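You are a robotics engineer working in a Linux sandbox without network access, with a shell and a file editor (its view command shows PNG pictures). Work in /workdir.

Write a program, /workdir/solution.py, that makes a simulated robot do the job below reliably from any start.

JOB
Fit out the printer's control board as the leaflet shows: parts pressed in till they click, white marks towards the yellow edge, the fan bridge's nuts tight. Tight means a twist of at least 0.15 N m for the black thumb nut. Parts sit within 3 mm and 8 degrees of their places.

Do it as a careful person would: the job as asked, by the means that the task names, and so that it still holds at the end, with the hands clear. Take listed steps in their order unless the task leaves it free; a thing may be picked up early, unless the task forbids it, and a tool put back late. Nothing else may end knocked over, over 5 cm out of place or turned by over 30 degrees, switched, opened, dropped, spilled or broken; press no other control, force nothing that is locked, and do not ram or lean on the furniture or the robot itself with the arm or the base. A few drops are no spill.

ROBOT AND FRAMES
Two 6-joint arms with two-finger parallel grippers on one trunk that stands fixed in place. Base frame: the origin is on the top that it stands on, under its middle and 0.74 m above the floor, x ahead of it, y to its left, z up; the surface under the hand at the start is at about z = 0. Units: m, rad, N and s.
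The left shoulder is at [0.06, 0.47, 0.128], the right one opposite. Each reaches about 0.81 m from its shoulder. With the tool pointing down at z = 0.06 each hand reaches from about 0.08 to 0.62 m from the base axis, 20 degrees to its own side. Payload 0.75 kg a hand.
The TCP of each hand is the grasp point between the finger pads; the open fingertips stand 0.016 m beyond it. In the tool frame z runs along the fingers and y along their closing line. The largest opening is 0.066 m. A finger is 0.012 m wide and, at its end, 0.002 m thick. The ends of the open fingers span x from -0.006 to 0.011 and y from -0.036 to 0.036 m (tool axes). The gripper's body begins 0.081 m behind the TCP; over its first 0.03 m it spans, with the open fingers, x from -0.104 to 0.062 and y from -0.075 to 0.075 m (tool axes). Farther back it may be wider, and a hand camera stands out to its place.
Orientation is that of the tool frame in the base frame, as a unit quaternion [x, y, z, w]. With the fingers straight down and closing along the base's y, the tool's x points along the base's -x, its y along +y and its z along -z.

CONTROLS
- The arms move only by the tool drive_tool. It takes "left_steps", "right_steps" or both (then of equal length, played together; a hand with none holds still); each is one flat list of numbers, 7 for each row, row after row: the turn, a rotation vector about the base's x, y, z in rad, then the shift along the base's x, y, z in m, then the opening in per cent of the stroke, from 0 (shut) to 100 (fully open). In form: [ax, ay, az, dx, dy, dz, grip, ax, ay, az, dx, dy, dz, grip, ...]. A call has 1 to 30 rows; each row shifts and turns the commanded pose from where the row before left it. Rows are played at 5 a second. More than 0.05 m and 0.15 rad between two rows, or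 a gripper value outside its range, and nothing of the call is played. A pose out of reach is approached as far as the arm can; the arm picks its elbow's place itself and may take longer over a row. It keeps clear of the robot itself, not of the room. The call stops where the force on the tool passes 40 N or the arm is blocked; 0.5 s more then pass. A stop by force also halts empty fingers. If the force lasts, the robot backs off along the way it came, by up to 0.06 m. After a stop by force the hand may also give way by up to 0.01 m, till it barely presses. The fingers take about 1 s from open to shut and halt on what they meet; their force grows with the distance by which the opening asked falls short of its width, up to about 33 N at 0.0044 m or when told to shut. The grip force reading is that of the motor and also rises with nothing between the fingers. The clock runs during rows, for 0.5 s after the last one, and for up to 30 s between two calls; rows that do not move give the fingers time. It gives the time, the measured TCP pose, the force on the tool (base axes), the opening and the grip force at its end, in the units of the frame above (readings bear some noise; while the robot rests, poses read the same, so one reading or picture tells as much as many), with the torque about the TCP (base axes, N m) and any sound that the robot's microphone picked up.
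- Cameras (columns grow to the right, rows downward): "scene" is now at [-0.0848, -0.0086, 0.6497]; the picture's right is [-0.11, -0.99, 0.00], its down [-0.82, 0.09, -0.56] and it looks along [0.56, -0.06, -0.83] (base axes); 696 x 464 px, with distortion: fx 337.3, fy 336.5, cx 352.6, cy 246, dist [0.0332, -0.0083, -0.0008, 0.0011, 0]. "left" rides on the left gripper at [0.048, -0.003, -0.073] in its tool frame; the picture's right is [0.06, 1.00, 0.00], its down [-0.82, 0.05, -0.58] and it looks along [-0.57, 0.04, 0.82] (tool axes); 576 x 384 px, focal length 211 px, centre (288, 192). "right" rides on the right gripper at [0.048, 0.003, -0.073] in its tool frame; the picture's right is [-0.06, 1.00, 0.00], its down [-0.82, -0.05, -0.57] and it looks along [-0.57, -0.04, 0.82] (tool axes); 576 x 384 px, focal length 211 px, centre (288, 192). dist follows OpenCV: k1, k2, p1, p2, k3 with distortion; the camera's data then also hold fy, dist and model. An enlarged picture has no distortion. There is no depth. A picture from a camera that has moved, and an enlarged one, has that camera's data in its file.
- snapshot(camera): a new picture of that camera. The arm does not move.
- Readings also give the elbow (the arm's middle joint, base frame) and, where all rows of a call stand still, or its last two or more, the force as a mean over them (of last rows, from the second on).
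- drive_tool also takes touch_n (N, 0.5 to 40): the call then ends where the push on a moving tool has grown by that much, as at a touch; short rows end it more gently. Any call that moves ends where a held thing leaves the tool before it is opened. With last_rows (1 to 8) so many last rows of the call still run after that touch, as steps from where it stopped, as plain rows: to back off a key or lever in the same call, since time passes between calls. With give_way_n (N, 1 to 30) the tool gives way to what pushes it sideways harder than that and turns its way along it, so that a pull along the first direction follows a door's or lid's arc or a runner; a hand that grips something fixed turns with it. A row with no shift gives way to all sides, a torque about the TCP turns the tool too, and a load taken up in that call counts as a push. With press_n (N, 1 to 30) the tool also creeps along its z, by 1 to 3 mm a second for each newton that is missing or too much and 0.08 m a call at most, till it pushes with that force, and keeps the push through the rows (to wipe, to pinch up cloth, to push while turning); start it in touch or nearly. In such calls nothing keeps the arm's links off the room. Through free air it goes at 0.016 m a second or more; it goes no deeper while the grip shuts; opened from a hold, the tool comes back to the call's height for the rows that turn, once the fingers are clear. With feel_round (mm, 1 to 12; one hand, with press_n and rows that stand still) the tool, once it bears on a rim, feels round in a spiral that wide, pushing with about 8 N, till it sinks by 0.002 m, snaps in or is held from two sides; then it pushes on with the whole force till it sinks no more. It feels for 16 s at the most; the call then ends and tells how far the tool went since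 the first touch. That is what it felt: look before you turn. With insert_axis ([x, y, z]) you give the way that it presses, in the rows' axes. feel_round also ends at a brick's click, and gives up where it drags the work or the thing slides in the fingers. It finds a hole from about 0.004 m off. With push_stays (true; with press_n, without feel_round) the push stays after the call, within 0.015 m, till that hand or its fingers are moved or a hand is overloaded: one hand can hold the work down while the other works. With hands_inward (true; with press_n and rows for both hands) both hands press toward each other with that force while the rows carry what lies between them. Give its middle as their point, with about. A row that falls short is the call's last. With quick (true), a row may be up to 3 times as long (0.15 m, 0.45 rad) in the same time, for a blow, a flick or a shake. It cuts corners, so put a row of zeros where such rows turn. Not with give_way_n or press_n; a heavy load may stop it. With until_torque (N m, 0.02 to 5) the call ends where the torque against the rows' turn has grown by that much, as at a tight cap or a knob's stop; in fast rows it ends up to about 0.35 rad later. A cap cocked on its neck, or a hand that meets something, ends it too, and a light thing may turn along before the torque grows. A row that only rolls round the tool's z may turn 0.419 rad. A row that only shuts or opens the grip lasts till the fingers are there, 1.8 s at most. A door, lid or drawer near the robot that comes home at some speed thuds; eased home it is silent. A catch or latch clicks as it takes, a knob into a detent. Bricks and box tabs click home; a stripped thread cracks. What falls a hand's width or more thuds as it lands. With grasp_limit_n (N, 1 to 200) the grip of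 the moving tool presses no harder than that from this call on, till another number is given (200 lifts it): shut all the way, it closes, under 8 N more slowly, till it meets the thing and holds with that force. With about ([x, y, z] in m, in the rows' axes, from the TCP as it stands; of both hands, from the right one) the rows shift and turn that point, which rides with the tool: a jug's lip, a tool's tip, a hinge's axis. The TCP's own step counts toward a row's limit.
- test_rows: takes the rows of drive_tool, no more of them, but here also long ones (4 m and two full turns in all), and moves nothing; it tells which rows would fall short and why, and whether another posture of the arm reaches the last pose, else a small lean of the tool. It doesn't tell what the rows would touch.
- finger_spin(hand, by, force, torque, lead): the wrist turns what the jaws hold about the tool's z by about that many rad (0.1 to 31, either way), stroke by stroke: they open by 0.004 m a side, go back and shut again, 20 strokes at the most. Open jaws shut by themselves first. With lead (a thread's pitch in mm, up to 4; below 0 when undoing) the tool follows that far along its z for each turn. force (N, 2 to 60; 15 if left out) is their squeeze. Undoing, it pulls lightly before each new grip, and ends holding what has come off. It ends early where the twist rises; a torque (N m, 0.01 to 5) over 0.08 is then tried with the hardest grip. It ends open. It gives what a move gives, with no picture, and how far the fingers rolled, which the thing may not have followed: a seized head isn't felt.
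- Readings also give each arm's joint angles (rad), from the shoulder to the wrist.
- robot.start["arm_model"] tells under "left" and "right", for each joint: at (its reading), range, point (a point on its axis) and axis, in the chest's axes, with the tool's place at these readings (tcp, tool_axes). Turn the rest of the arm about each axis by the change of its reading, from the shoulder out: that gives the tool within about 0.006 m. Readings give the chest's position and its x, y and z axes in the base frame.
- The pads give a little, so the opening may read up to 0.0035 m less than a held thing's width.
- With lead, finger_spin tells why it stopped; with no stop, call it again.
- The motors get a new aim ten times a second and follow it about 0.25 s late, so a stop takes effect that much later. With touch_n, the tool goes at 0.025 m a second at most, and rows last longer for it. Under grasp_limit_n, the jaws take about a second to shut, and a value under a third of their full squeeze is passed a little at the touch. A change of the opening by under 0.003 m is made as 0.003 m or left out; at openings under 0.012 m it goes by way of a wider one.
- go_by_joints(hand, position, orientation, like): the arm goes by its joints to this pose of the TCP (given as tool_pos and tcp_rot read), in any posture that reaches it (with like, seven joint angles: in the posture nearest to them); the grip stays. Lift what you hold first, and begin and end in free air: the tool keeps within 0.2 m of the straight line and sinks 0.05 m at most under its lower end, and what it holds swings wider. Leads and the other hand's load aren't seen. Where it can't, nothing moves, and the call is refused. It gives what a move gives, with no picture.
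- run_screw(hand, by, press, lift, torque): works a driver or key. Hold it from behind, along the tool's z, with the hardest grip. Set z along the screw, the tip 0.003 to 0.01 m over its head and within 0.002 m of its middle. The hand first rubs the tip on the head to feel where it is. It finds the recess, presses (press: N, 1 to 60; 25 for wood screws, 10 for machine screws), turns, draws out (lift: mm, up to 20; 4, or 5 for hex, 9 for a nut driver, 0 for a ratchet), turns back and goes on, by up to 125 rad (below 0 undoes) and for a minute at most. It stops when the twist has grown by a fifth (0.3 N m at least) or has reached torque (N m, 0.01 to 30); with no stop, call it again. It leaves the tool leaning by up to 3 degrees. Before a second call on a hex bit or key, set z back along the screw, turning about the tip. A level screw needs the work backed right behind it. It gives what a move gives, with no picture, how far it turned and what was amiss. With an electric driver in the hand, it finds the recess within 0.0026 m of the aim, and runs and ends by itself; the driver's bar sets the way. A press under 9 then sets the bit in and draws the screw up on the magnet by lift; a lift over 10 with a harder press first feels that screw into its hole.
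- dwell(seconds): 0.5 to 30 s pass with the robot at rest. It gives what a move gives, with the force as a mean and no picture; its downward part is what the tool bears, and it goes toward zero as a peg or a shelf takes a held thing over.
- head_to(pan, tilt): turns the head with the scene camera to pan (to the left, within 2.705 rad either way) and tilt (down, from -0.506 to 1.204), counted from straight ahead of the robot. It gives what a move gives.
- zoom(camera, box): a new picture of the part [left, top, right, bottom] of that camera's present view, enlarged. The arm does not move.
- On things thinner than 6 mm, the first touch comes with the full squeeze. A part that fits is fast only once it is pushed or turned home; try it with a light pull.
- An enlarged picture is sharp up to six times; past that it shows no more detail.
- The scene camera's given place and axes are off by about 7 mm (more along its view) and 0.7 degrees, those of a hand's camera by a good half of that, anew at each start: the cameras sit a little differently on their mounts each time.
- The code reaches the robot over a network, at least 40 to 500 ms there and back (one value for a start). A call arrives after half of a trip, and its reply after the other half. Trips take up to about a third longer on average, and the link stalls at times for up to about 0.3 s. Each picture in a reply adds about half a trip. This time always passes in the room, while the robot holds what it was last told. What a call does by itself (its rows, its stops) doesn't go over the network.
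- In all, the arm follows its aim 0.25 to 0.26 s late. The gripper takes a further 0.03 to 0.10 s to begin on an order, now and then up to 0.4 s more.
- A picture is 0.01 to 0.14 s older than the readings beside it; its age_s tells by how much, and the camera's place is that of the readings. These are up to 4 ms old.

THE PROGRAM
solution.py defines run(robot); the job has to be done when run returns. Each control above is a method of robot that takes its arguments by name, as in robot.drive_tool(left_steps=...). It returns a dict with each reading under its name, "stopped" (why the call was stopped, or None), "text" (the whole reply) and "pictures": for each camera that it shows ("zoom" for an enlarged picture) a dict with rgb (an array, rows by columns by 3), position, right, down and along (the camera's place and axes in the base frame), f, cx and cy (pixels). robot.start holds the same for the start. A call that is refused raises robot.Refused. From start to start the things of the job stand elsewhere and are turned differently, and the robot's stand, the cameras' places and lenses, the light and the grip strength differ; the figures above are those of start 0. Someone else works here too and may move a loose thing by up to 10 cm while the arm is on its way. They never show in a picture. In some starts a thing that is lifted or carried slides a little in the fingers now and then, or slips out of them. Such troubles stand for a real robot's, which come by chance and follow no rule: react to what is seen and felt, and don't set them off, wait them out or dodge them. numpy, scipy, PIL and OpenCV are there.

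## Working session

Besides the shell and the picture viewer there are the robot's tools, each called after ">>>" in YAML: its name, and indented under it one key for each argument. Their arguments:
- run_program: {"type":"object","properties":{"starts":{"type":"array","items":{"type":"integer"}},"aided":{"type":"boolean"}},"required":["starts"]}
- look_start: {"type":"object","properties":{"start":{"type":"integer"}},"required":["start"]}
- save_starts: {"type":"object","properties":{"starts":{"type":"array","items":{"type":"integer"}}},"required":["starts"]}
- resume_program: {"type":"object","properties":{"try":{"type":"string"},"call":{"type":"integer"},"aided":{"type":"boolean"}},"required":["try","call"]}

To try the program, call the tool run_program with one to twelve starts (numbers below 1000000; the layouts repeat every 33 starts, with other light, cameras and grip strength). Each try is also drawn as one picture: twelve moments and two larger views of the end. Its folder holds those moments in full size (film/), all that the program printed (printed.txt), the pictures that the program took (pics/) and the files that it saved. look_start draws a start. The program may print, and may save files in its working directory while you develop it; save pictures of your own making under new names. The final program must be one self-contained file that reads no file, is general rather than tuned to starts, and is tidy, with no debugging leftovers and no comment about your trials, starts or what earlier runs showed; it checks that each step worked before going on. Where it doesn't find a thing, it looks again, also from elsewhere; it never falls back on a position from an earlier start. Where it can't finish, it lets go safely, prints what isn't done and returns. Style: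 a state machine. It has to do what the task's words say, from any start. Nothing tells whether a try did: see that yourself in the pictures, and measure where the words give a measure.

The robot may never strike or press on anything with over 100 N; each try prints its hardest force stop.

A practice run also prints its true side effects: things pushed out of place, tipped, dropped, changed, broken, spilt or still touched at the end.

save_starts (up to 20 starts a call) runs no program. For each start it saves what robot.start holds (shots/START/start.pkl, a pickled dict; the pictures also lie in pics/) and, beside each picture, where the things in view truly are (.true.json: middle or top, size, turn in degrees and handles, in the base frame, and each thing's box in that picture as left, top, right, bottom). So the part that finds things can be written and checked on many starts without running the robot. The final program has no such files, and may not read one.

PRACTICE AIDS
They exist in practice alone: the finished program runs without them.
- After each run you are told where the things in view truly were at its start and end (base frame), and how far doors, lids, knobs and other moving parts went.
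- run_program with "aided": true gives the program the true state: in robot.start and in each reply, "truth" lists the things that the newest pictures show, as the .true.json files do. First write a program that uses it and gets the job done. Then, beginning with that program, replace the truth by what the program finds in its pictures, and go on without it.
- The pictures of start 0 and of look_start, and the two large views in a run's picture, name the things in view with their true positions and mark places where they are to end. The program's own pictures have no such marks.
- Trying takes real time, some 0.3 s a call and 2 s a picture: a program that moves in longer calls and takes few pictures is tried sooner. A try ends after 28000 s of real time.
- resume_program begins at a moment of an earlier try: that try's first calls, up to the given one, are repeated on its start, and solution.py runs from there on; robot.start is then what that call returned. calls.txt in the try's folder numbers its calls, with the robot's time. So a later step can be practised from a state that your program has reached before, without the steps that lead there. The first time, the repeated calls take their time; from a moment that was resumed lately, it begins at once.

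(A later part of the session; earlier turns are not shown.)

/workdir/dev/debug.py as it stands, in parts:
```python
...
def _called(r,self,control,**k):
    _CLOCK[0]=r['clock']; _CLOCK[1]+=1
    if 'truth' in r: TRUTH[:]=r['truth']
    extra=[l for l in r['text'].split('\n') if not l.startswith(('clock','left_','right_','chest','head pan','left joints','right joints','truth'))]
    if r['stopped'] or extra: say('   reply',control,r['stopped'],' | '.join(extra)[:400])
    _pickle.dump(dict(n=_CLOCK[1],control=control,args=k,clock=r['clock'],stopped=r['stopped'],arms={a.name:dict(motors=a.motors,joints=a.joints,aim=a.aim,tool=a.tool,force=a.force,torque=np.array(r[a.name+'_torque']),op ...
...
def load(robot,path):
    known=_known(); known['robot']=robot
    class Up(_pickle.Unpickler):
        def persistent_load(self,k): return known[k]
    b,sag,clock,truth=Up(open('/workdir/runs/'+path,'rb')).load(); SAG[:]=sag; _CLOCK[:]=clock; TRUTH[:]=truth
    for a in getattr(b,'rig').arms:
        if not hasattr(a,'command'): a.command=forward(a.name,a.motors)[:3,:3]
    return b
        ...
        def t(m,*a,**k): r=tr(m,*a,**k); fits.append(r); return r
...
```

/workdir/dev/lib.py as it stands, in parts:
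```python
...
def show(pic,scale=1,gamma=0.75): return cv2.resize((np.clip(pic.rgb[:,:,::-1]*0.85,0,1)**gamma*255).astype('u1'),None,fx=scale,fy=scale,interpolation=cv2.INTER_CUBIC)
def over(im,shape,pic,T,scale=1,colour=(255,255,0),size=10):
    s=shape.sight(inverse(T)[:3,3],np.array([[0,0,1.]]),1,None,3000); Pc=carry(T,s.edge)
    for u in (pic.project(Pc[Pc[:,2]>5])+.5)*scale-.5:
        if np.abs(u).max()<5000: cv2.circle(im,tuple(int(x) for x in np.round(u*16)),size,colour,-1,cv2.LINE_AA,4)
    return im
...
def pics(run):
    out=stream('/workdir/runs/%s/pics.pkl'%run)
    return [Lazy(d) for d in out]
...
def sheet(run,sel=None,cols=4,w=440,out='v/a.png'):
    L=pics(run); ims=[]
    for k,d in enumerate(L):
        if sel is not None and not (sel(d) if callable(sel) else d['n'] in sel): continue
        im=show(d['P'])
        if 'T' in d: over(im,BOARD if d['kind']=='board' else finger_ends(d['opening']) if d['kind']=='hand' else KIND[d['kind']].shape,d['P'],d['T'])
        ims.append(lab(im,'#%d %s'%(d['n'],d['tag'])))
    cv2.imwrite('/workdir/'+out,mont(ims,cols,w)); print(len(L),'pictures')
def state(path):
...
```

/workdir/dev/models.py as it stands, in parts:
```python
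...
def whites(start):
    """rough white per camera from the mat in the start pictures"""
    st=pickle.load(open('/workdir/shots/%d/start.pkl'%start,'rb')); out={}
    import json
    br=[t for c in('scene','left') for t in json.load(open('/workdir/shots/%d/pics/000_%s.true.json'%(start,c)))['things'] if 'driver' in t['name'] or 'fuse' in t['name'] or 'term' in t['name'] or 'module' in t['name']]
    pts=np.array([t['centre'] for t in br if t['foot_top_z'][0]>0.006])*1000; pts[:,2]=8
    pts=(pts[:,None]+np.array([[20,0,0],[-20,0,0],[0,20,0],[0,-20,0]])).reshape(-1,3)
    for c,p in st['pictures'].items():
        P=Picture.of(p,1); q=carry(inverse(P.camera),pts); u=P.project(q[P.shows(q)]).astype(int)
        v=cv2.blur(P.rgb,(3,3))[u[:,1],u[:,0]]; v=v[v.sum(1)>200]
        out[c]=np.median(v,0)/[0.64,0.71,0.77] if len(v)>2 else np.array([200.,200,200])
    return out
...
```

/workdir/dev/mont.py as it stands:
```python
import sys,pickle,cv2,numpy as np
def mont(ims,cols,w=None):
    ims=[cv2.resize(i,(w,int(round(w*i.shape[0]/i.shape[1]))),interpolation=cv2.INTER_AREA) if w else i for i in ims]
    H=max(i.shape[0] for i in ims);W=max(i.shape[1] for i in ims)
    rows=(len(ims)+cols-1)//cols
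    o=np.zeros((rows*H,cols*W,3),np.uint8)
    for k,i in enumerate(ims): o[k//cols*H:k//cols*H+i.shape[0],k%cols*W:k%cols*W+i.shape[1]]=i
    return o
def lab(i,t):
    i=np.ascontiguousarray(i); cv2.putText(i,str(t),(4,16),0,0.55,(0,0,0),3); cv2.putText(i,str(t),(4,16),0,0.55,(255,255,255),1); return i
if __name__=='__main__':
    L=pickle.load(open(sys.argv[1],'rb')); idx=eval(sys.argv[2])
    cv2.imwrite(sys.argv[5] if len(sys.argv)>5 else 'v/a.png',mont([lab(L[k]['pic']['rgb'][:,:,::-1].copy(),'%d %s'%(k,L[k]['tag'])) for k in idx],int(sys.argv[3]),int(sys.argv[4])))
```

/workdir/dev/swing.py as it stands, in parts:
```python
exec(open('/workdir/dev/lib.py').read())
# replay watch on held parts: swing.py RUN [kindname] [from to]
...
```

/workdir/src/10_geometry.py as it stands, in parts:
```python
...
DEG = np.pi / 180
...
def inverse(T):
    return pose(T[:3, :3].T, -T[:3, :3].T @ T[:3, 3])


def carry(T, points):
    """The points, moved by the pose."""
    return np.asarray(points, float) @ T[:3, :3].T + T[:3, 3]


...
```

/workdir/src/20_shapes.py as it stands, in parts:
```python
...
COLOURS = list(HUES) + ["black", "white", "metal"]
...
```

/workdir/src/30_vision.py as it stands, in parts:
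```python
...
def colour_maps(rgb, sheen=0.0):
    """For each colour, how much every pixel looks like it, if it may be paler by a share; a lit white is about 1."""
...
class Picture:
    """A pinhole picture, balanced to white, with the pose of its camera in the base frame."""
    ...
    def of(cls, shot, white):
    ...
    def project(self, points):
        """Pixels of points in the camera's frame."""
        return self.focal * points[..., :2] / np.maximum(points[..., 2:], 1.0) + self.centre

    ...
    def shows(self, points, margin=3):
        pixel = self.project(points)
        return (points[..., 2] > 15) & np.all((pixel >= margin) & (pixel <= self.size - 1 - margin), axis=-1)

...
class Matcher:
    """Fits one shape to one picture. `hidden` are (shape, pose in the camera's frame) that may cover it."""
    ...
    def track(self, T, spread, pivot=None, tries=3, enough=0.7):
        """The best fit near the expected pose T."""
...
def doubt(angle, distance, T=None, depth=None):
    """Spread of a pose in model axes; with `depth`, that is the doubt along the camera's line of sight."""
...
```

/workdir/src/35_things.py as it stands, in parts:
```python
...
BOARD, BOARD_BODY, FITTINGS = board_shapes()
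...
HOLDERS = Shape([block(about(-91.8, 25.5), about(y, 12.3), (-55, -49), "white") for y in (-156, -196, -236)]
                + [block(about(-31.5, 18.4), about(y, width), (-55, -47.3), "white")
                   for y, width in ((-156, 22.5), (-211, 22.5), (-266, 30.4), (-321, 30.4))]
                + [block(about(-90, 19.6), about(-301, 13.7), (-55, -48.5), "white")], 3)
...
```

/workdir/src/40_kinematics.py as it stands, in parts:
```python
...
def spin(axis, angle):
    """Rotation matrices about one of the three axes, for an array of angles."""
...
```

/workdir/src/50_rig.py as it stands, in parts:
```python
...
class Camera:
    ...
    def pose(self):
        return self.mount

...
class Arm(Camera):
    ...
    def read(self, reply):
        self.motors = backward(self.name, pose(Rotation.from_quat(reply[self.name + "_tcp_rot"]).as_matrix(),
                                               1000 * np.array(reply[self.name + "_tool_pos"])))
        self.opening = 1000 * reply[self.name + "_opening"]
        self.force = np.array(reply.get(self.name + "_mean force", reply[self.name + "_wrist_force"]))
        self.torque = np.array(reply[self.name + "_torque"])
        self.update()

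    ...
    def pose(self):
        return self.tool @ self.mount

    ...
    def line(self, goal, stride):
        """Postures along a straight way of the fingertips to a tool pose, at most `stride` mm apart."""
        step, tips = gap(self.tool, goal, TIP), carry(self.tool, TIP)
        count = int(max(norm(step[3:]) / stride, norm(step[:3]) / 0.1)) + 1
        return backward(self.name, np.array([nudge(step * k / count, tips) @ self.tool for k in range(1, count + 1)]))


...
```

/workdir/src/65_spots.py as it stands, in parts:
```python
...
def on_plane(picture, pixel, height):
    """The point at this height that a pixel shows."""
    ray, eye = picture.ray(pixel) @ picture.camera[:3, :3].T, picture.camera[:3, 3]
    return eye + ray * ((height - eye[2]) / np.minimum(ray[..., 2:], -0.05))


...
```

```bash
cd /workdir; cat > /tmp/top.py <<'E'
exec(open('/workdir/dev/lib.py').read())
res={}
ims=[]
for s in range(33):
    st=pickle.load(open('shots/%d/start.pkl'%s,'rb')); shot=st['pictures']['scene']
    white=np.percentile(shot['rgb'].reshape(-1,3),98,axis=0); P=Picture.of(shot,white)
    green=(colour_maps(P.rgb)[COLOURS.index('board')]>0.5).astype('u1')
    _,_,stats,mid=cv2.connectedComponentsWithStats(cv2.morphologyEx(green,cv2.MORPH_CLOSE,np.ones((5,5))))
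    yellow=cv2.dilate(colour_maps(P.rgb)[COLOURS.index('gold')],np.ones((5,5)))
    pat=[(np.sum(yellow[t:t+h+5,l:l+w]>0.5)/a,m) for (l,t,w,h,a),m in zip(stats[1:],mid[1:]) if a>500]
    best=None
    for _,m in sorted(pat,key=lambda p:-p[0])[:3]:
      for ang in (0,-8*DEG,8*DEG):
        g=pose(spin(2,ang),on_plane(P,m,63)); fit=Matcher(P,BOARD,None).track(inverse(P.camera)@g,doubt(0.04,10),tries=3,enough=0.5)
        if best is None or fit.edges>best.edges: best=fit
    B=P.camera@best.pose; yaw=np.arctan2(B[1,0],B[0,0]); B=pose(spin(2,yaw),(*B[:2,3],63))
    T=json.load(open('shots/%d/pics/000_scene.true.json'%s)); T=T.get('things',T) if isinstance(T,dict) else T
    pp=carry(inverse(B),np.array([t['centre'] for t in T])*1000)
    res[s]=dict(B=B,parts=[(t['name'],p) for t,p in zip(T,pp)])
    print(s,'e %.2f'%best.edges,B[:2,3].round(),'%.0f'%(yaw/DEG),'parts x',pp[:,0].min().round(),pp[:,0].max().round(),'y',pp[:,1].min().round(),pp[:,1].max().round(),len(T))
pickle.dump(res,open('/tmp/boards.pkl','wb'))
E
python3 /tmp/top.py
```

```text
0 e 0.65 [302.  -2.] 0 parts x -219.0 145.0 y -365.0 390.0 16
1 e 0.70 [336. -45.] -1 parts x -268.0 113.0 y -308.0 416.0 16
2 e 0.68 [345.  -2.] -0 parts x -253.0 101.0 y -449.0 366.0 16
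3 e 0.64 [335.   5.] -0 parts x -227.0 156.0 y -435.0 357.0 16
4 e 0.66 [338. -51.] -0 parts x -239.0 261.0 y -377.0 384.0 16
5 e 0.63 [326.  47.] 1 parts x -162.0 158.0 y -432.0 421.0 16
6 e 0.65 [335.   3.] -1 parts x -179.0 165.0 y -434.0 359.0 16
7 e 0.67 [344.   1.] 0 parts x -178.0 92.0 y -431.0 388.0 16
8 e 0.65 [331.  -3.] 1 parts x -250.0 108.0 y -380.0 384.0 16
9 e 0.58 [346.   1.] 0 parts x -245.0 155.0 y -460.0 391.0 16
10 e 0.67 [ 335. -196.] -1 parts x -170.0 141.0 y -426.0 401.0 16
11 e 0.68 [289.   4.] -0 parts x -233.0 155.0 y -447.0 374.0 16
12 e 0.64 [ 337. -104.] -0 parts x -216.0 161.0 y -374.0 387.0 16
13 e 0.65 [325.   9.] 0 parts x -150.0 196.0 y -449.0 466.0 16
14 e 0.61 [337. 202.] 1 parts x -286.0 194.0 y -428.0 396.0 16
15 e 0.68 [341.  10.] -0 parts x -287.0 117.0 y -392.0 359.0 16
16 e 0.62 [328.  41.] -0 parts x -247.0 192.0 y -412.0 376.0 16
17 e 0.62 [333. 105.] 1 parts x -274.0 178.0 y -449.0 400.0 16
18 e 0.61 [340.   2.] 0 parts x -249.0 177.0 y -425.0 361.0 16
19 e 0.60 [343. -60.] -0 parts x -172.0 116.0 y -398.0 423.0 16
20 e 0.62 [ 339. -101.] -0 parts x -242.0 153.0 y -383.0 403.0 16
21 e 0.70 [338.  -3.] -0 parts x -215.0 110.0 y -344.0 421.0 16
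22 e 0.72 [331. -38.] 0 parts x -277.0 105.0 y -416.0 394.0 16
23 e 0.72 [ 325. -107.] -1 parts x -263.0 194.0 y -342.0 393.0 16
24 e 0.64 [341. -99.] -1 parts x -276.0 90.0 y -288.0 390.0 16
25 e 0.64 [ 333. -152.] -0 parts x -126.0 163.0 y -437.0 391.0 16
26 e 0.64 [344.  -6.] -0 parts x -310.0 150.0 y -395.0 410.0 16
27 e 0.67 [ 330. -106.] -1 parts x -157.0 181.0 y -426.0 416.0 16
28 e 0.65 [335.  -2.] 0 parts x -225.0 101.0 y -398.0 482.0 16
29 e 0.62 [347.  -8.] 0 parts x -233.0 138.0 y -415.0 385.0 16
30 e 0.67 [343.  -3.] 0 parts x -141.0 164.0 y -441.0 413.0 16
31 e 0.67 [339. -50.] -1 parts x -233.0 155.0 y -427.0 385.0 16
32 e 0.69 [ 353. -111.] -0 parts x -271.0 132.0 y -442.0 460.0 16
```

```bash
cd /workdir; cat > /tmp/top2.py <<'E'
exec(open('/workdir/dev/lib.py').read())
res=pickle.load(open('/tmp/boards.pkl','rb')); ims=[]
sel=[int(a) for a in sys.argv[1:]]
for s in sel:
    st=pickle.load(open('shots/%d/start.pkl'%s,'rb')); shot=st['pictures']['scene']
    white=np.percentile(shot['rgb'].reshape(-1,3),98,axis=0); P=Picture.of(shot,white); B=res[s]['B']
    k=3.0
    xs=np.arange(560,-380,-k); ys=np.arange(900,-900,-k)
    grid=np.stack(np.meshgrid(xs,ys,[-63.],indexing='ij'),-1)[:,:,0]
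    px=P.project(carry(inverse(P.camera)@B,grid)).astype('f'); im=cv2.remap(show(P),px,None,cv2.INTER_LINEAR)
    for x in (200,300,400): cv2.line(im,(0,int((560-x)/k)),(12,int((560-x)/k)),(0,0,255)); cv2.line(im,(588,int((560-x)/k)),(600,int((560-x)/k)),(0,0,255))
    for y in range(-800,801,100): cv2.line(im,(int((900-y)/k),0),(int((900-y)/k),8+8*(y%500==0)),(0,0,255))
    cv2.rectangle(im,(int((900-490)/k),int((560-200)/k)),(int((900+490)/k),int((560+320)/k)),(0,255,0))
    ims.append(lab(im,str(s)))
cv2.imwrite('v/a.png',mont(ims,3,600))
E
python3 /tmp/top2.py 0 4 5 10 13 14 17 23 25 28 32 8
```

```text
(no output)
```

View /workdir/v/a.png

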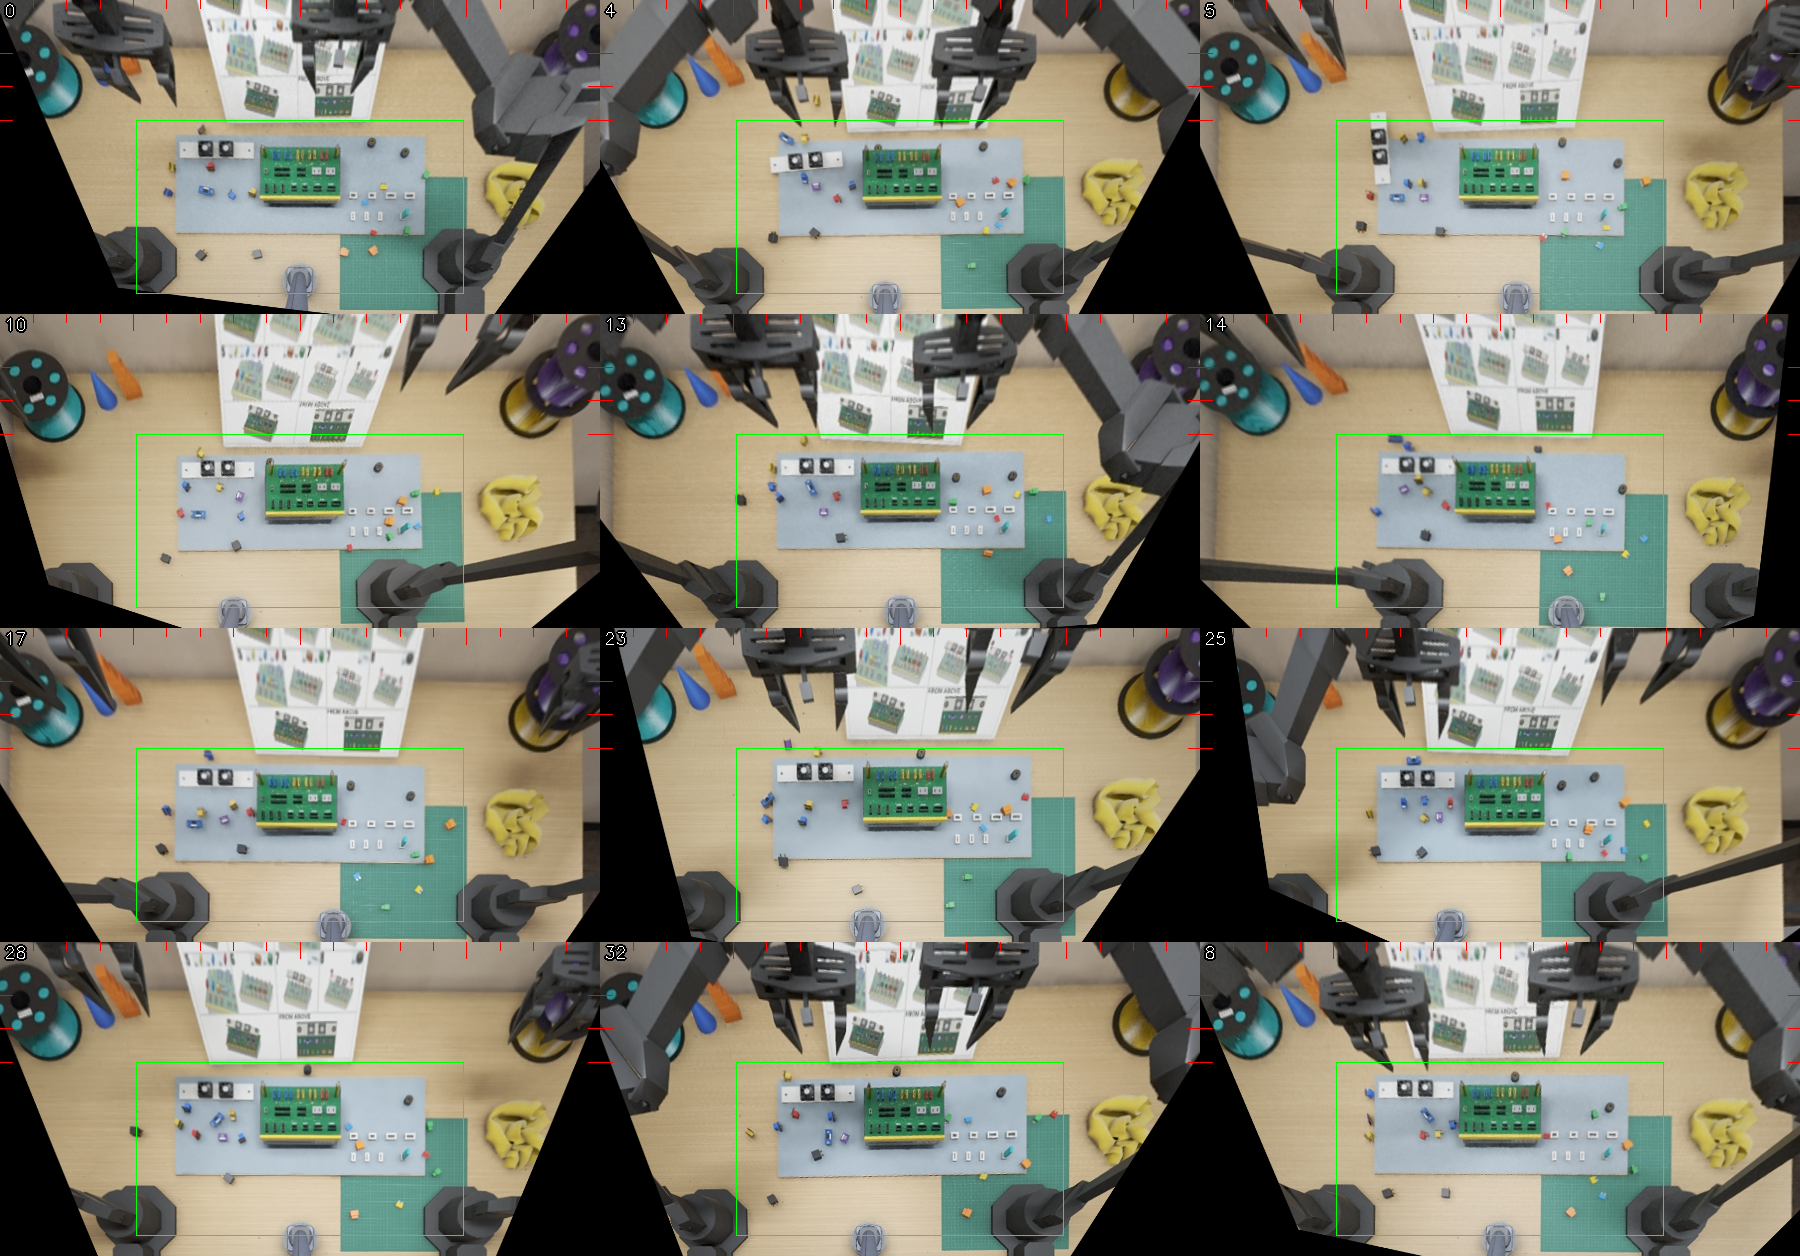

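```bash
cd /workdir; python3 - <<'E'
import cv2,numpy as np,glob
a=[cv2.imread('shots/%d/pics/000_scene.png'%s) for s in (10,14)]
print(sorted(glob.glob('runs/037_start47/film/*'))[:20])
b=[cv2.resize(cv2.imread(f),(696,464)) for f in (sorted(glob.glob('runs/037_start43/film/*'))[3],sorted(glob.glob('runs/037_start47/film/*'))[3])]
cv2.imwrite('v/a.png',np.vstack([np.hstack(a),np.hstack(b)]))
E
```

```text
['runs/037_start47/film/00_0s.png', 'runs/037_start47/film/01_90s.png', 'runs/037_start47/film/02_158s.png', 'runs/037_start47/film/03_326s.png', 'runs/037_start47/film/04_634s.png', 'runs/037_start47/film/05_970s.png', 'runs/037_start47/film/06_1193s.png', 'runs/037_start47/film/07_1643s.png', 'runs/037_start47/film/08_2250s.png', 'runs/037_start47/film/09_2912s.png', 'runs/037_start47/film/10_3234s.png', 'runs/037_start47/film/11_3603s.png']
```

View /workdir/v/a.png

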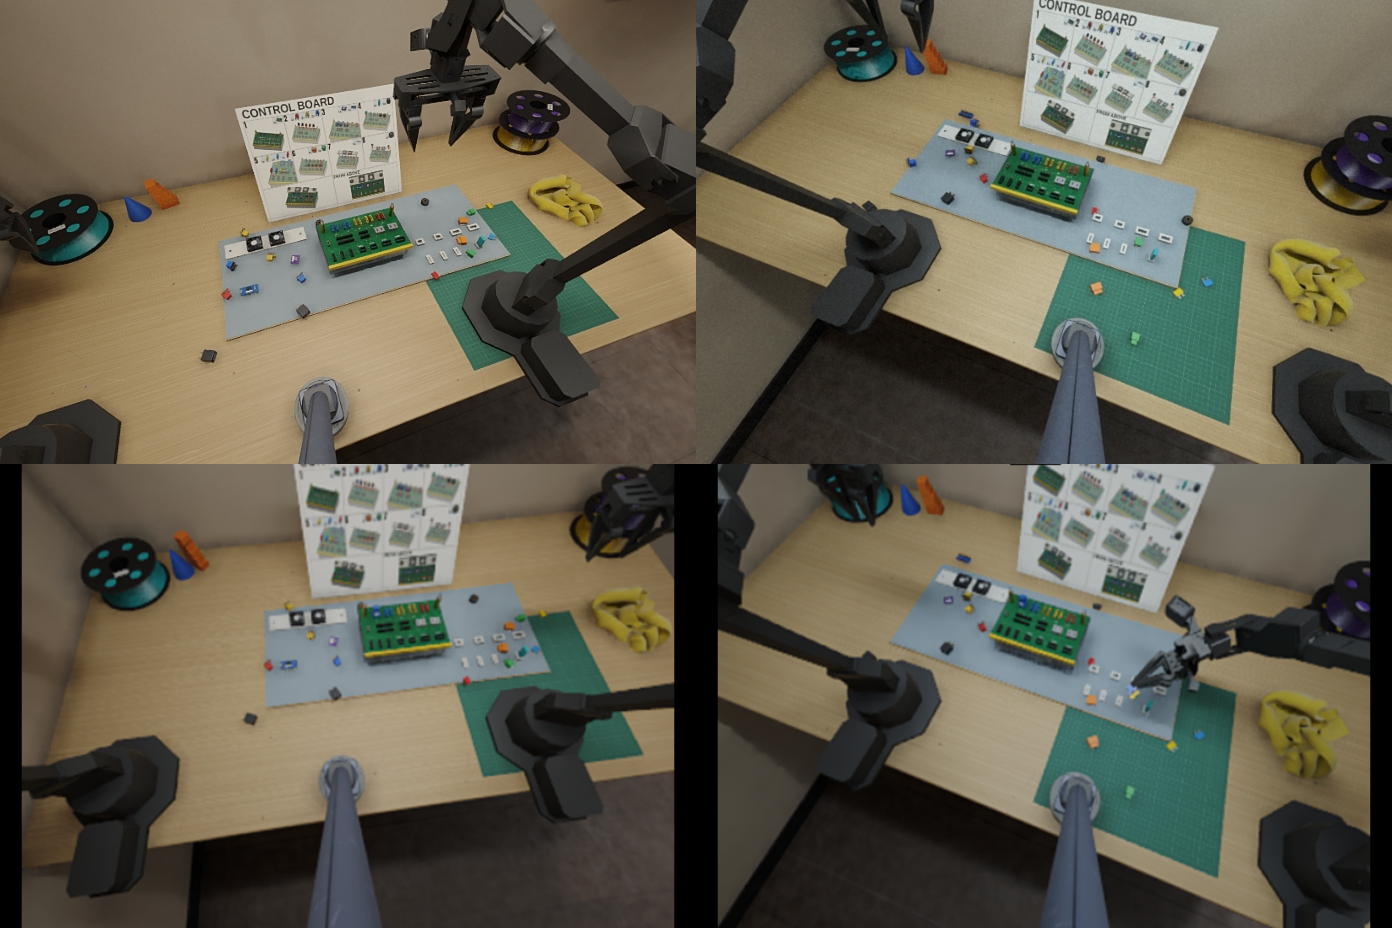

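```bash
cd /workdir; grep -n "red fuse" runs/037_start46/log.txt | grep STATE | head -20; cat dev/lg.sh; cat dev/cl.py; cat dev/pair.py
```

```text
978:[1080 #680] STATE begin_part red fuse cpu 41
979:[1080 #680] STATE find red fuse cpu 41
980:[1080 #680] STATE pick red fuse cpu 41
990:[1090 #685] STATE recover red fuse cpu 41
995:[1096 #689] STATE pick red fuse cpu 42
1012:[1112 #698] STATE recover red fuse cpu 42
1015:[1114 #700] STATE find red fuse cpu 42
1023:[1124 #708] STATE pick red fuse cpu 44
1035:[1138 #715] STATE recover red fuse cpu 44
1040:[1143 #719] STATE pick red fuse cpu 45
1054:[1158 #727] STATE inspect red fuse cpu 45
1056:[1158 #727] STATE recover red fuse cpu 45
1059:[1160 #729] STATE find red fuse cpu 45
1067:[1174 #743] STATE pick red fuse cpu 48
1084:[1190 #752] STATE recover red fuse cpu 48
1087:[1193 #754] STATE find red fuse cpu 48
1093:[1199 #759] STATE pick red fuse cpu 49
1106:[1210 #766] STATE inspect red fuse cpu 49
1109:[1210 #767] STATE hand_over red fuse cpu 49
1126:[1229 #777] STATE inspect red fuse cpu 49
#!/bin/bash
# lg.sh RUN from to [pattern]
awk -v a=$2 -v b=$3 '{s=$0; sub(/^\[ */,"",s); t=s+0; if(t>=a&&t<=b) print}' /workdir/runs/$1/log.txt | grep -v -E "saved|survey" | grep -E "${4:-.}" | sed -E 's/ +/ /g; s/\[ /[/g; s/ \]/]/g; s/Spot\(colour=//; s/at=array//' | cut -c1-${W:-170}
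exec(open('/workdir/dev/lib.py').read())
run,a,b,h=sys.argv[1],int(sys.argv[2]),int(sys.argv[3]),sys.argv[4]
for c in stream('/workdir/runs/%s/calls.pkl'%run):
    if a<=c['n']<=b:
        A=c['arms'][h]; k={k:(v if np.isscalar(v) else len(v)//7 if 'steps' in k else v) for k,v in c['args'].items()}
        print(c['n'],'%.0f'%c['clock'],c['control'][:6],*['%s=%s'%(x[:5],y) for x,y in k.items() if x!='hand'],'|',A['tool'][:3,3].round(1),'z',A['tool'][:3,2].round(3),'q6 %.2f'%A['joints'][5],'F',A['force'].round(0),'T %.2f'%A['torque'][2],'o %.1f'%A['opening'],(c['stopped'] or '')[:30])
exec(open('/workdir/dev/lib.py').read())
# pair.py RUN n n n : held part and board overlays on the same picture
run=sys.argv[1]; N=[int(a) for a in sys.argv[2:]]; L=[d for d in pics(run) if d['n'] in N]; ims=[]
for n in N:
    D=[d for d in L if d['n']==n]; P=D[0]['P']; im=show(P,2,0.6); c=None
    for d in D:
        if 'T' in d:
            S=BOARD if d['kind']=='board' else KIND[d['kind']].shape
            over(im,S,P,d['T'],2,(255,255,0) if S is BOARD else (255,0,255),12)
            if S is not BOARD: c=(2*P.project(carry(d['T'],(0,0,0)))).astype(int)
    if c is not None: im=cv2.copyMakeBorder(im,250,250,250,250,0)[c[1]:c[1]+500,c[0]:c[0]+500]
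    ims.append(lab(im,'#%d'%n))
cv2.imwrite('/workdir/v/a.png',mont(ims,min(3,len(ims)),500))
```

```bash
cd /workdir; dev/lg.sh 037_start46 1080 1212; python3 dev/cl.py 037_start46 680 686 right
```

```text
[1080 #680] reply drive_tool None stops so far: 1, the hardest at 40 N
[1080 #680] STATE begin_part red fuse cpu 41
[1080 #680] STATE find red fuse cpu 41
[1080 #680] STATE pick red fuse cpu 41
[1080 #680] first grasp right z [0. -1. 0.] y [-1. 0. 0.] tip [0. -1.7 3.08] w 19.0 c 1.21 lean 0 slant 0
[1085 #681] reply drive_tool None stops so far: 1, the hardest at 40 N
[1086 #682] reply drive_tool None stops so far: 1, the hardest at 40 N
[1086 #683] watch right red fuse OK e 0.80 c 0.88 seen 113 sure 0 turned 0.5 side 0.2 depth -0.2 (raw -0.1 0.1deg) sd 1.1
[1086 #683] afloat 0.6 -> 0.3
[1086 #683] settled True [-0.63 0.57 -0.12 0.81 0.86 -2.05]
[1088 #684] reply drive_tool None stops so far: 1, the hardest at 40 N
[1090 #685] reply drive_tool stopped in row 2 (right hand): the force on the tool passed its limit at 48 N (the readings are from after the stop); the commanded pose is n
[1090 #685] TROUBLE stopped in row 2 (right hand): the force on the tool passed its limit at 48 N (the readings are from after the stop); the commanded pose is now the me
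[1090 #685] STATE recover red fuse cpu 41
[1091 #686] reply drive_tool None stops so far: 2, the hardest at 48 N
[1092 #687] reply drive_tool None stops so far: 2, the hardest at 48 N
[1096 #688] reply drive_tool None stops so far: 2, the hardest at 48 N
[1096 #689] board now [337.63 -4.7 62.53] [0.06 0.08 -0.7]
[1096 #689] STATE pick red fuse cpu 42
[1096 #689] first grasp right z [0. -1. 0.] y [-1. 0. 0.] tip [0. -1.7 6.28] w 19.0 c 0.88 lean 0 slant 0
[1101 #690] reply drive_tool None stops so far: 2, the hardest at 48 N
[1103 #691] reply drive_tool None stops so far: 2, the hardest at 48 N
[1103 #692] watch right red fuse OK e 0.84 c 0.90 seen 113 sure 0 turned 0.6 side 0.1 depth -0.4 (raw -0.1 0.0deg) sd 1.1
[1103 #692] afloat 0.5 -> 0.2
[1104 #693] reply drive_tool None stops so far: 2, the hardest at 48 N
[1104 #693] settled True [0.09 0.05 -0.07 0.37 0.45 0.67]
[1106 #694] reply drive_tool None stops so far: 2, the hardest at 48 N
[1107 #695] reply drive_tool None stops so far: 2, the hardest at 48 N
[1107 #695] settled False [0.87 0.02 0.3 -0.38 -1.66 -4.98]
[1109 #696] reply drive_tool None stops so far: 2, the hardest at 48 N
[1109 #696] grip right 0.0 -> 0.0
[1110 #697] reply drive_tool None stops so far: 2, the hardest at 48 N
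[1110 #697] grip right 31.0 -> 31.0
[1112 #698] reply drive_tool None stops so far: 2, the hardest at 48 N
[1112 #698] TROUBLE the red fuse was missed
[1112 #698] STATE recover red fuse cpu 42
[1112 #699] reply drive_tool None stops so far: 2, the hardest at 48 N
[1114 #700] reply drive_tool None stops so far: 2, the hardest at 48 N
[1114 #700] STATE find red fuse cpu 42
[1116 #701] reply drive_tool None stops so far: 2, the hardest at 48 N
[1116 #702] look around [275.41 -286.26 10.]
[1116 #702] examine 'red', ([278.15, -287.57, 10.]), area=232.0)
[1119 #703] reply drive_tool None stops so far: 2, the hardest at 48 N
[1119 #705] locate red fuse e 0.65 c 0.97 seen 116 score 329 [275.69 -286.42 10.89] tilt 89
[1124 #706] reply drive_tool None stops so far: 2, the hardest at 48 N
[1124 #708] locate red fuse e 0.78 c 0.96 seen 113 score 379 [275.87 -286.32 10.8] tilt 90
[1124 #708] STATE pick red fuse cpu 44
[1124 #708] first grasp right z [0. 1. 0.] y [-1. 0. 0.] tip [0. 1.7 3.08] w 19.0 c 1.20 lean 1 slant 0
[1131 #709] reply drive_tool None stops so far: 2, the hardest at 48 N
[1132 #710] reply drive_tool None stops so far: 2, the hardest at 48 N
[1134 #711] reply drive_tool None stops so far: 2, the hardest at 48 N
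[1134 #712] watch right red fuse OK e 0.73 c 0.98 seen 143 sure 0 turned 0.2 side 0.4 depth -0.1 (raw -0.1 0.0deg) sd 0.9
[1134 #712] afloat 0.5 -> 0.3
[1135 #713] reply drive_tool None stops so far: 2, the hardest at 48 N
[1135 #713] settled True [-0.45 0.2 -0.29 -0.41 -0.35 0.85]
[1136 #714] reply drive_tool None stops so far: 2, the hardest at 48 N
[1138 #715] reply drive_tool stopped in row 2 (right hand): the force on the tool passed its limit at 40 N (the readings are from after the stop); the commanded pose is n
[1138 #715] TROUBLE stopped in row 2 (right hand): the force on the tool passed its limit at 40 N (the readings are from after the stop); the commanded pose is now the me
[1138 #715] STATE recover red fuse cpu 44
[1139 #716] reply drive_tool None stops so far: 3, the hardest at 48 N
[1140 #717] reply drive_tool None stops so far: 3, the hardest at 48 N
[1143 #718] reply drive_tool None stops so far: 3, the hardest at 48 N
[1143 #719] board now [337.63 -4.7 62.53] [0.06 0.08 -0.7]
[1143 #719] STATE pick red fuse cpu 45
[1143 #719] first grasp right z [0. 1. 0.] y [1. 0. 0.] tip [0. 1.7 6.28] w 19.0 c 1.09 lean 0 slant 0
[1149 #720] reply drive_tool None stops so far: 3, the hardest at 48 N
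[1150 #721] reply drive_tool None stops so far: 3, the hardest at 48 N
[1150 #722] watch right red fuse OK e 0.82 c 0.82 seen 113 sure 0 turned 0.7 side 0.1 depth -0.2 (raw -0.1 0.1deg) sd 1.1
[1150 #722] afloat 0.3 -> 0.1
[1152 #723] reply drive_tool None stops so far: 3, the hardest at 48 N
[1152 #723] settled True [-0.03 0.08 0.18 -0.56 -0.06 0.22]
[1153 #724] reply drive_tool None stops so far: 3, the hardest at 48 N
[1154 #725] reply drive_tool None stops so far: 3, the hardest at 48 N
[1154 #725] settled False [0.69 -0.5 0.22 -1.14 -1.51 -5.13]
[1156 #726] reply drive_tool stopped in row 1 (right hand): the force on the tool passed its limit at 40 N (the readings are from after the stop); the commanded pose is n
[1156 #726] grip right 0.0 -> 17.4
[1158 #727] reply drive_tool None stops so far: 4, the hardest at 48 N
[1158 #727] STATE inspect red fuse cpu 45
[1158 #727] TROUBLE the red fuse has slipped out
[1158 #727] STATE recover red fuse cpu 45
[1159 #728] reply drive_tool None stops so far: 4, the hardest at 48 N
[1160 #729] reply drive_tool None stops so far: 4, the hardest at 48 N
[1160 #729] STATE find red fuse cpu 45
[1162 #730] reply drive_tool None stops so far: 4, the hardest at 48 N
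[1162 #731] look around [285.14 -282.08 10.]
[1167 #732] reply drive_tool None stops so far: 4, the hardest at 48 N
[1167 #740] examine 'red', ([279.4 , -288.79, 10.]), area=252.0)
[1174 #741] reply drive_tool None stops so far: 4, the hardest at 48 N
[1174 #743] locate red fuse e 0.75 c 0.95 seen 113 score 359 [275.38 -286.67 11.33] tilt 90
[1174 #743] STATE pick red fuse cpu 48
[1174 #743] first grasp right z [0. 1. 0.] y [-1. 0. 0.] tip [0. 0.5 6.28] w 19.0 c 0.93 lean 1 slant 0
[1180 #744] reply drive_tool None stops so far: 4, the hardest at 48 N
[1182 #745] reply drive_tool None stops so far: 4, the hardest at 48 N
[1182 #746] watch right red fuse OK e 0.75 c 0.98 seen 142 sure 0 turned 0.6 side 1.0 depth 0.2 (raw -0.1 0.1deg) sd 0.9
[1182 #746] afloat 0.6 -> 0.4
[1183 #747] reply drive_tool None stops so far: 4, the hardest at 48 N
[1183 #747] settled True [0.3 0.19 0.19 -0.18 -0.86 0.87]
[1184 #748] reply drive_tool None stops so far: 4, the hardest at 48 N
[1186 #749] reply drive_tool None stops so far: 4, the hardest at 48 N
[1186 #749] settled False [-0.8 0.16 0.24 0.15 3.3 -3.63]
[1187 #750] reply drive_tool None stops so far: 4, the hardest at 48 N
[1187 #750] grip right 0.0 -> 0.0
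[1189 #751] reply drive_tool None stops so far: 4, the hardest at 48 N
[1189 #751] grip right 31.0 -> 29.5
[1190 #752] reply drive_tool None stops so far: 4, the hardest at 48 N
[1190 #752] TROUBLE the red fuse was missed
[1190 #752] STATE recover red fuse cpu 48
[1192 #753] reply drive_tool None stops so far: 4, the hardest at 48 N
[1193 #754] reply drive_tool None stops so far: 4, the hardest at 48 N
[1193 #754] STATE find red fuse cpu 48
[1196 #755] reply drive_tool None stops so far: 4, the hardest at 48 N
[1196 #756] look around [275.05 -285.91 10.]
[1196 #756] examine 'red', ([273.94, -289.49, 10.]), area=237.0)
[1199 #757] reply drive_tool None stops so far: 4, the hardest at 48 N
[1199 #759] locate red fuse e 0.79 c 0.98 seen 136 score 428 [272.92 -285.79 11.6] tilt 92
[1199 #759] STATE pick red fuse cpu 49
[1199 #759] first grasp right z [0. 1. 0.] y [-1. 0. 0.] tip [0. 1.7 3.08] w 19.0 c 0.96 lean 2 slant 0
[1202 #760] reply drive_tool None stops so far: 4, the hardest at 48 N
[1203 #761] reply drive_tool None stops so far: 4, the hardest at 48 N
[1203 #762] watch right red fuse OK e 0.78 c 0.98 seen 142 sure 0 turned 0.1 side 0.1 depth 0.4 (raw +0.1 0.1deg) sd 1.0
[1203 #762] afloat 0.8 -> 0.5
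[1203 #762] settled True [-0.29 0.24 0.19 0.06 -0.94 -2.79]
[1205 #763] reply drive_tool None stops so far: 4, the hardest at 48 N
[1205 #763] settled True [0.26 -0.02 -0.22 -0.09 0.83 -0.61]
[1206 #764] reply drive_tool None stops so far: 4, the hardest at 48 N
[1208 #765] reply drive_tool None stops so far: 4, the hardest at 48 N
[1208 #765] grip right 0.0 -> 17.7
[1210 #766] reply drive_tool None stops so far: 4, the hardest at 48 N
[1210 #766] STATE inspect red fuse cpu 49
[1210 #767] watch right red fuse OK e 0.77 c 1.00 seen 136 sure 0 turned 0.9 side 1.1 depth -0.1 (raw -1.1 0.3deg) sd 0.9
[1210 #767] next grasp (1.2) z [0. 0. -1.] y [0. 1. 0.] tip [-0. 0. 8.35] w 5.0 c 0.20 | held z [-0.01 1. -0.01] y [-1. -0.01 -0.] tip [-0.07 2.62 2.46] w 18.9 c 0.00
[1210 #767] STATE hand_over red fuse cpu 49
[1210 #767] meeting [189.51 133.91 99.72] [1.42 0.59 1.27 -0.29 0.69 0.8]
680 1080 drive_ right=4 | [334.3 -84.6 145.7] z [-0.01  0.01 -1.  ] q6 -0.61 F [ 0.  1. -2.] T 0.04 o 20.8 
681 1085 drive_ right=16 | [ 275.  -283.7   96.8] z [-0.01  0.03 -1.  ] q6 -1.23 F [2. 4. 0.] T 0.03 o 27.9 
682 1086 drive_ right=6 | [ 274.1 -284.2   41.7] z [-0.01 -0.01 -1.  ] q6 -1.18 F [ 0. -1.  2.] T -0.02 o 27.9 
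684 1088 drive_ right=5 | [ 275.6 -281.9   30. ] z [ 0.01  0.01 -1.  ] q6 -1.18 F [-7. -6. 31.] T -0.08 o 26.4 
685 1090 drive_ right=2 | [ 275.2 -282.2   30.4] z [ 0.    0.01 -1.  ] q6 -1.19 F [-4. -3.  8.] T 0.01 o 27.3 stopped in row 2 (right hand):
686 1091 drive_ left_=2 | [ 275.2 -282.2   30.4] z [ 0.    0.01 -1.  ] q6 -1.19 F [-2. -2.  4.] T 0.03 o 27.3 
```

```bash
cd /workdir; cat > /tmp/h.py <<'E'
exec(open('/workdir/dev/lib.py').read())
ims=[]
for run,st in [('037_start46','state_10.pkl'),('037_start41','state_10.pkl'),('037_start44','state_10.pkl'),('037_start47','state_10.pkl'),('037_start48','state_10.pkl'),('037_start42','state_10.pkl')]:
    job=state(run+'/'+st); b=job.bench
    L=[d for d in pics(run) if d['cam']=='right' and d['tag'] in ('locate','around','no') ]
    def score(d):
        P=d['P']; c=carry(inverse(P.camera)@b.mat,HOLDERS.corners); return P.shows(c).sum()
    L=sorted(L,key=lambda d:-score(d))[:2]
    for d in L:
        P=d['P']; im=show(P,1); over(im,HOLDERS,P,inverse(P.camera)@b.mat,1,(0,0,255),8); ims.append(lab(im,'%s #%d'%(run[-2:],d['n'])))
cv2.imwrite('v/a.png',mont(ims,4,450))
E
python3 /tmp/h.py
```

```text
(no output)
```

View /workdir/v/a.png

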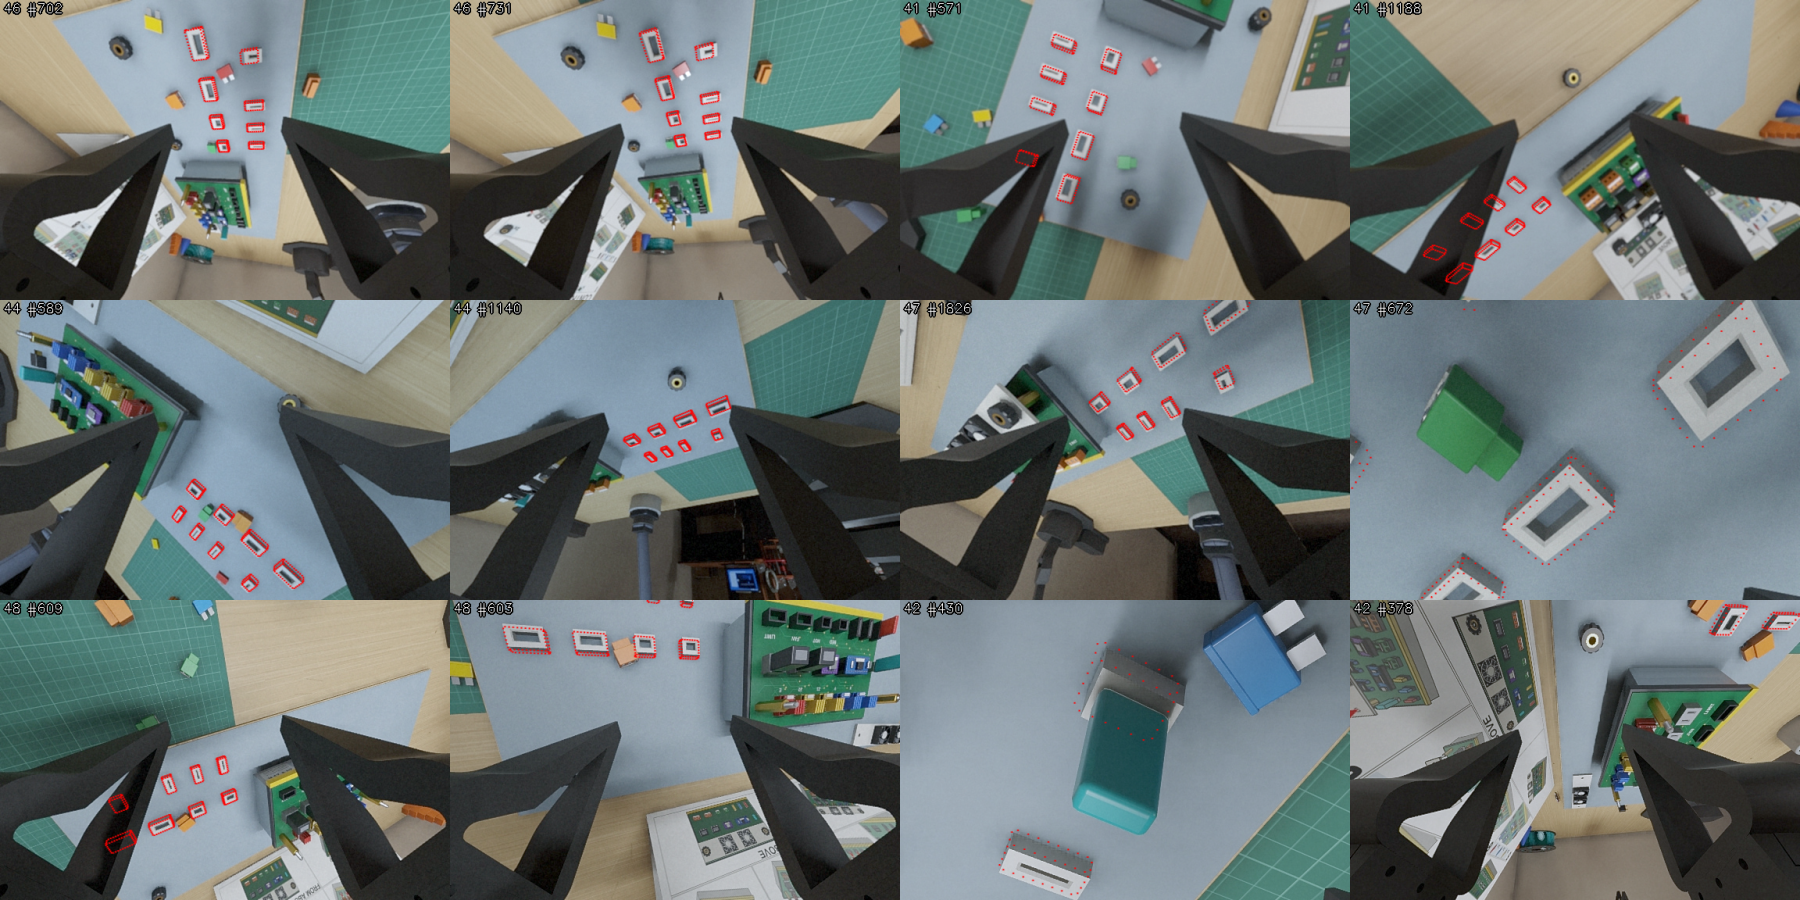

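```bash
cd /workdir; sed -i 's/grep -v -E "saved|survey"/grep -v -E "saved|survey|None stops so far"/' dev/lg.sh; sed -i "s/'right joints','truth'))\]/'right joints','truth','stops so far'))]/" dev/debug.py; grep -n "TROUBLE\|STATE lay_bridge\|STATE start_nut\|STATE check_nut" runs/037_start45/log.txt | cut -c1-150 | head -60
```

```text
326:[ 601 #390] TROUBLE a pose is out of reach
441:[ 766 #510] TROUBLE the wireless module does not sit home
462:[ 790 #523] TROUBLE stopped in row 4 (right hand): the held thing left the tool; the commanded pose is now the measured one
468:[ 793 #526] TROUBLE the wireless module has slipped out
699:[ 994 #672] TROUBLE the relay does not sit home
781:[1123 #745] TROUBLE the relay is not where it was
1180:[1579 #1016] TROUBLE the blue fuse does not sit home
1330:[1682 #1109] TROUBLE the blue fuse does not sit home
1418:[1738 #1164] TROUBLE the blue fuse does not sit home
2070:[2335 #1549] STATE lay_bridge fan bridge cpu 101
2124:[2376 #1579] STATE start_nut thumb nut cpu 102
2285:[2512 #1676] STATE check_nut thumb nut cpu 105
2311:[2528 #1688] STATE start_nut thumb nut cpu 106
2315:[2533 #1691] TROUBLE the socket is not to be made out
2326:[2542 #1697] STATE start_nut thumb nut cpu 108
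2346:[2562 #1712] TROUBLE the socket is not to be made out
2357:[2571 #1718] STATE start_nut thumb nut cpu 110
2494:[2689 #1806] TROUBLE the nut is off its stud
2505:[2704 #1812] TROUBLE a pose is out of reach
2531:[2724 #1827] STATE start_nut thumb nut cpu 114
2534:[2728 #1829] TROUBLE stopped in row 4 (left hand): the arm was blocked; the commanded pose is now the measured one
2540:[2733 #1833] TROUBLE stopped in row 5 (left hand): the force on the tool passed its limit at 40 N (the readings are from after the stop); the com
2545:[2737 #1836] TROUBLE stopped in row 7 (left hand): the force on the tool passed its limit at 40 N (the readings are from after the stop); the com
2550:[2741 #1839] TROUBLE stopped in row 7 (left hand): the force on the tool passed its limit at 40 N (the readings are from after the stop); the com
```

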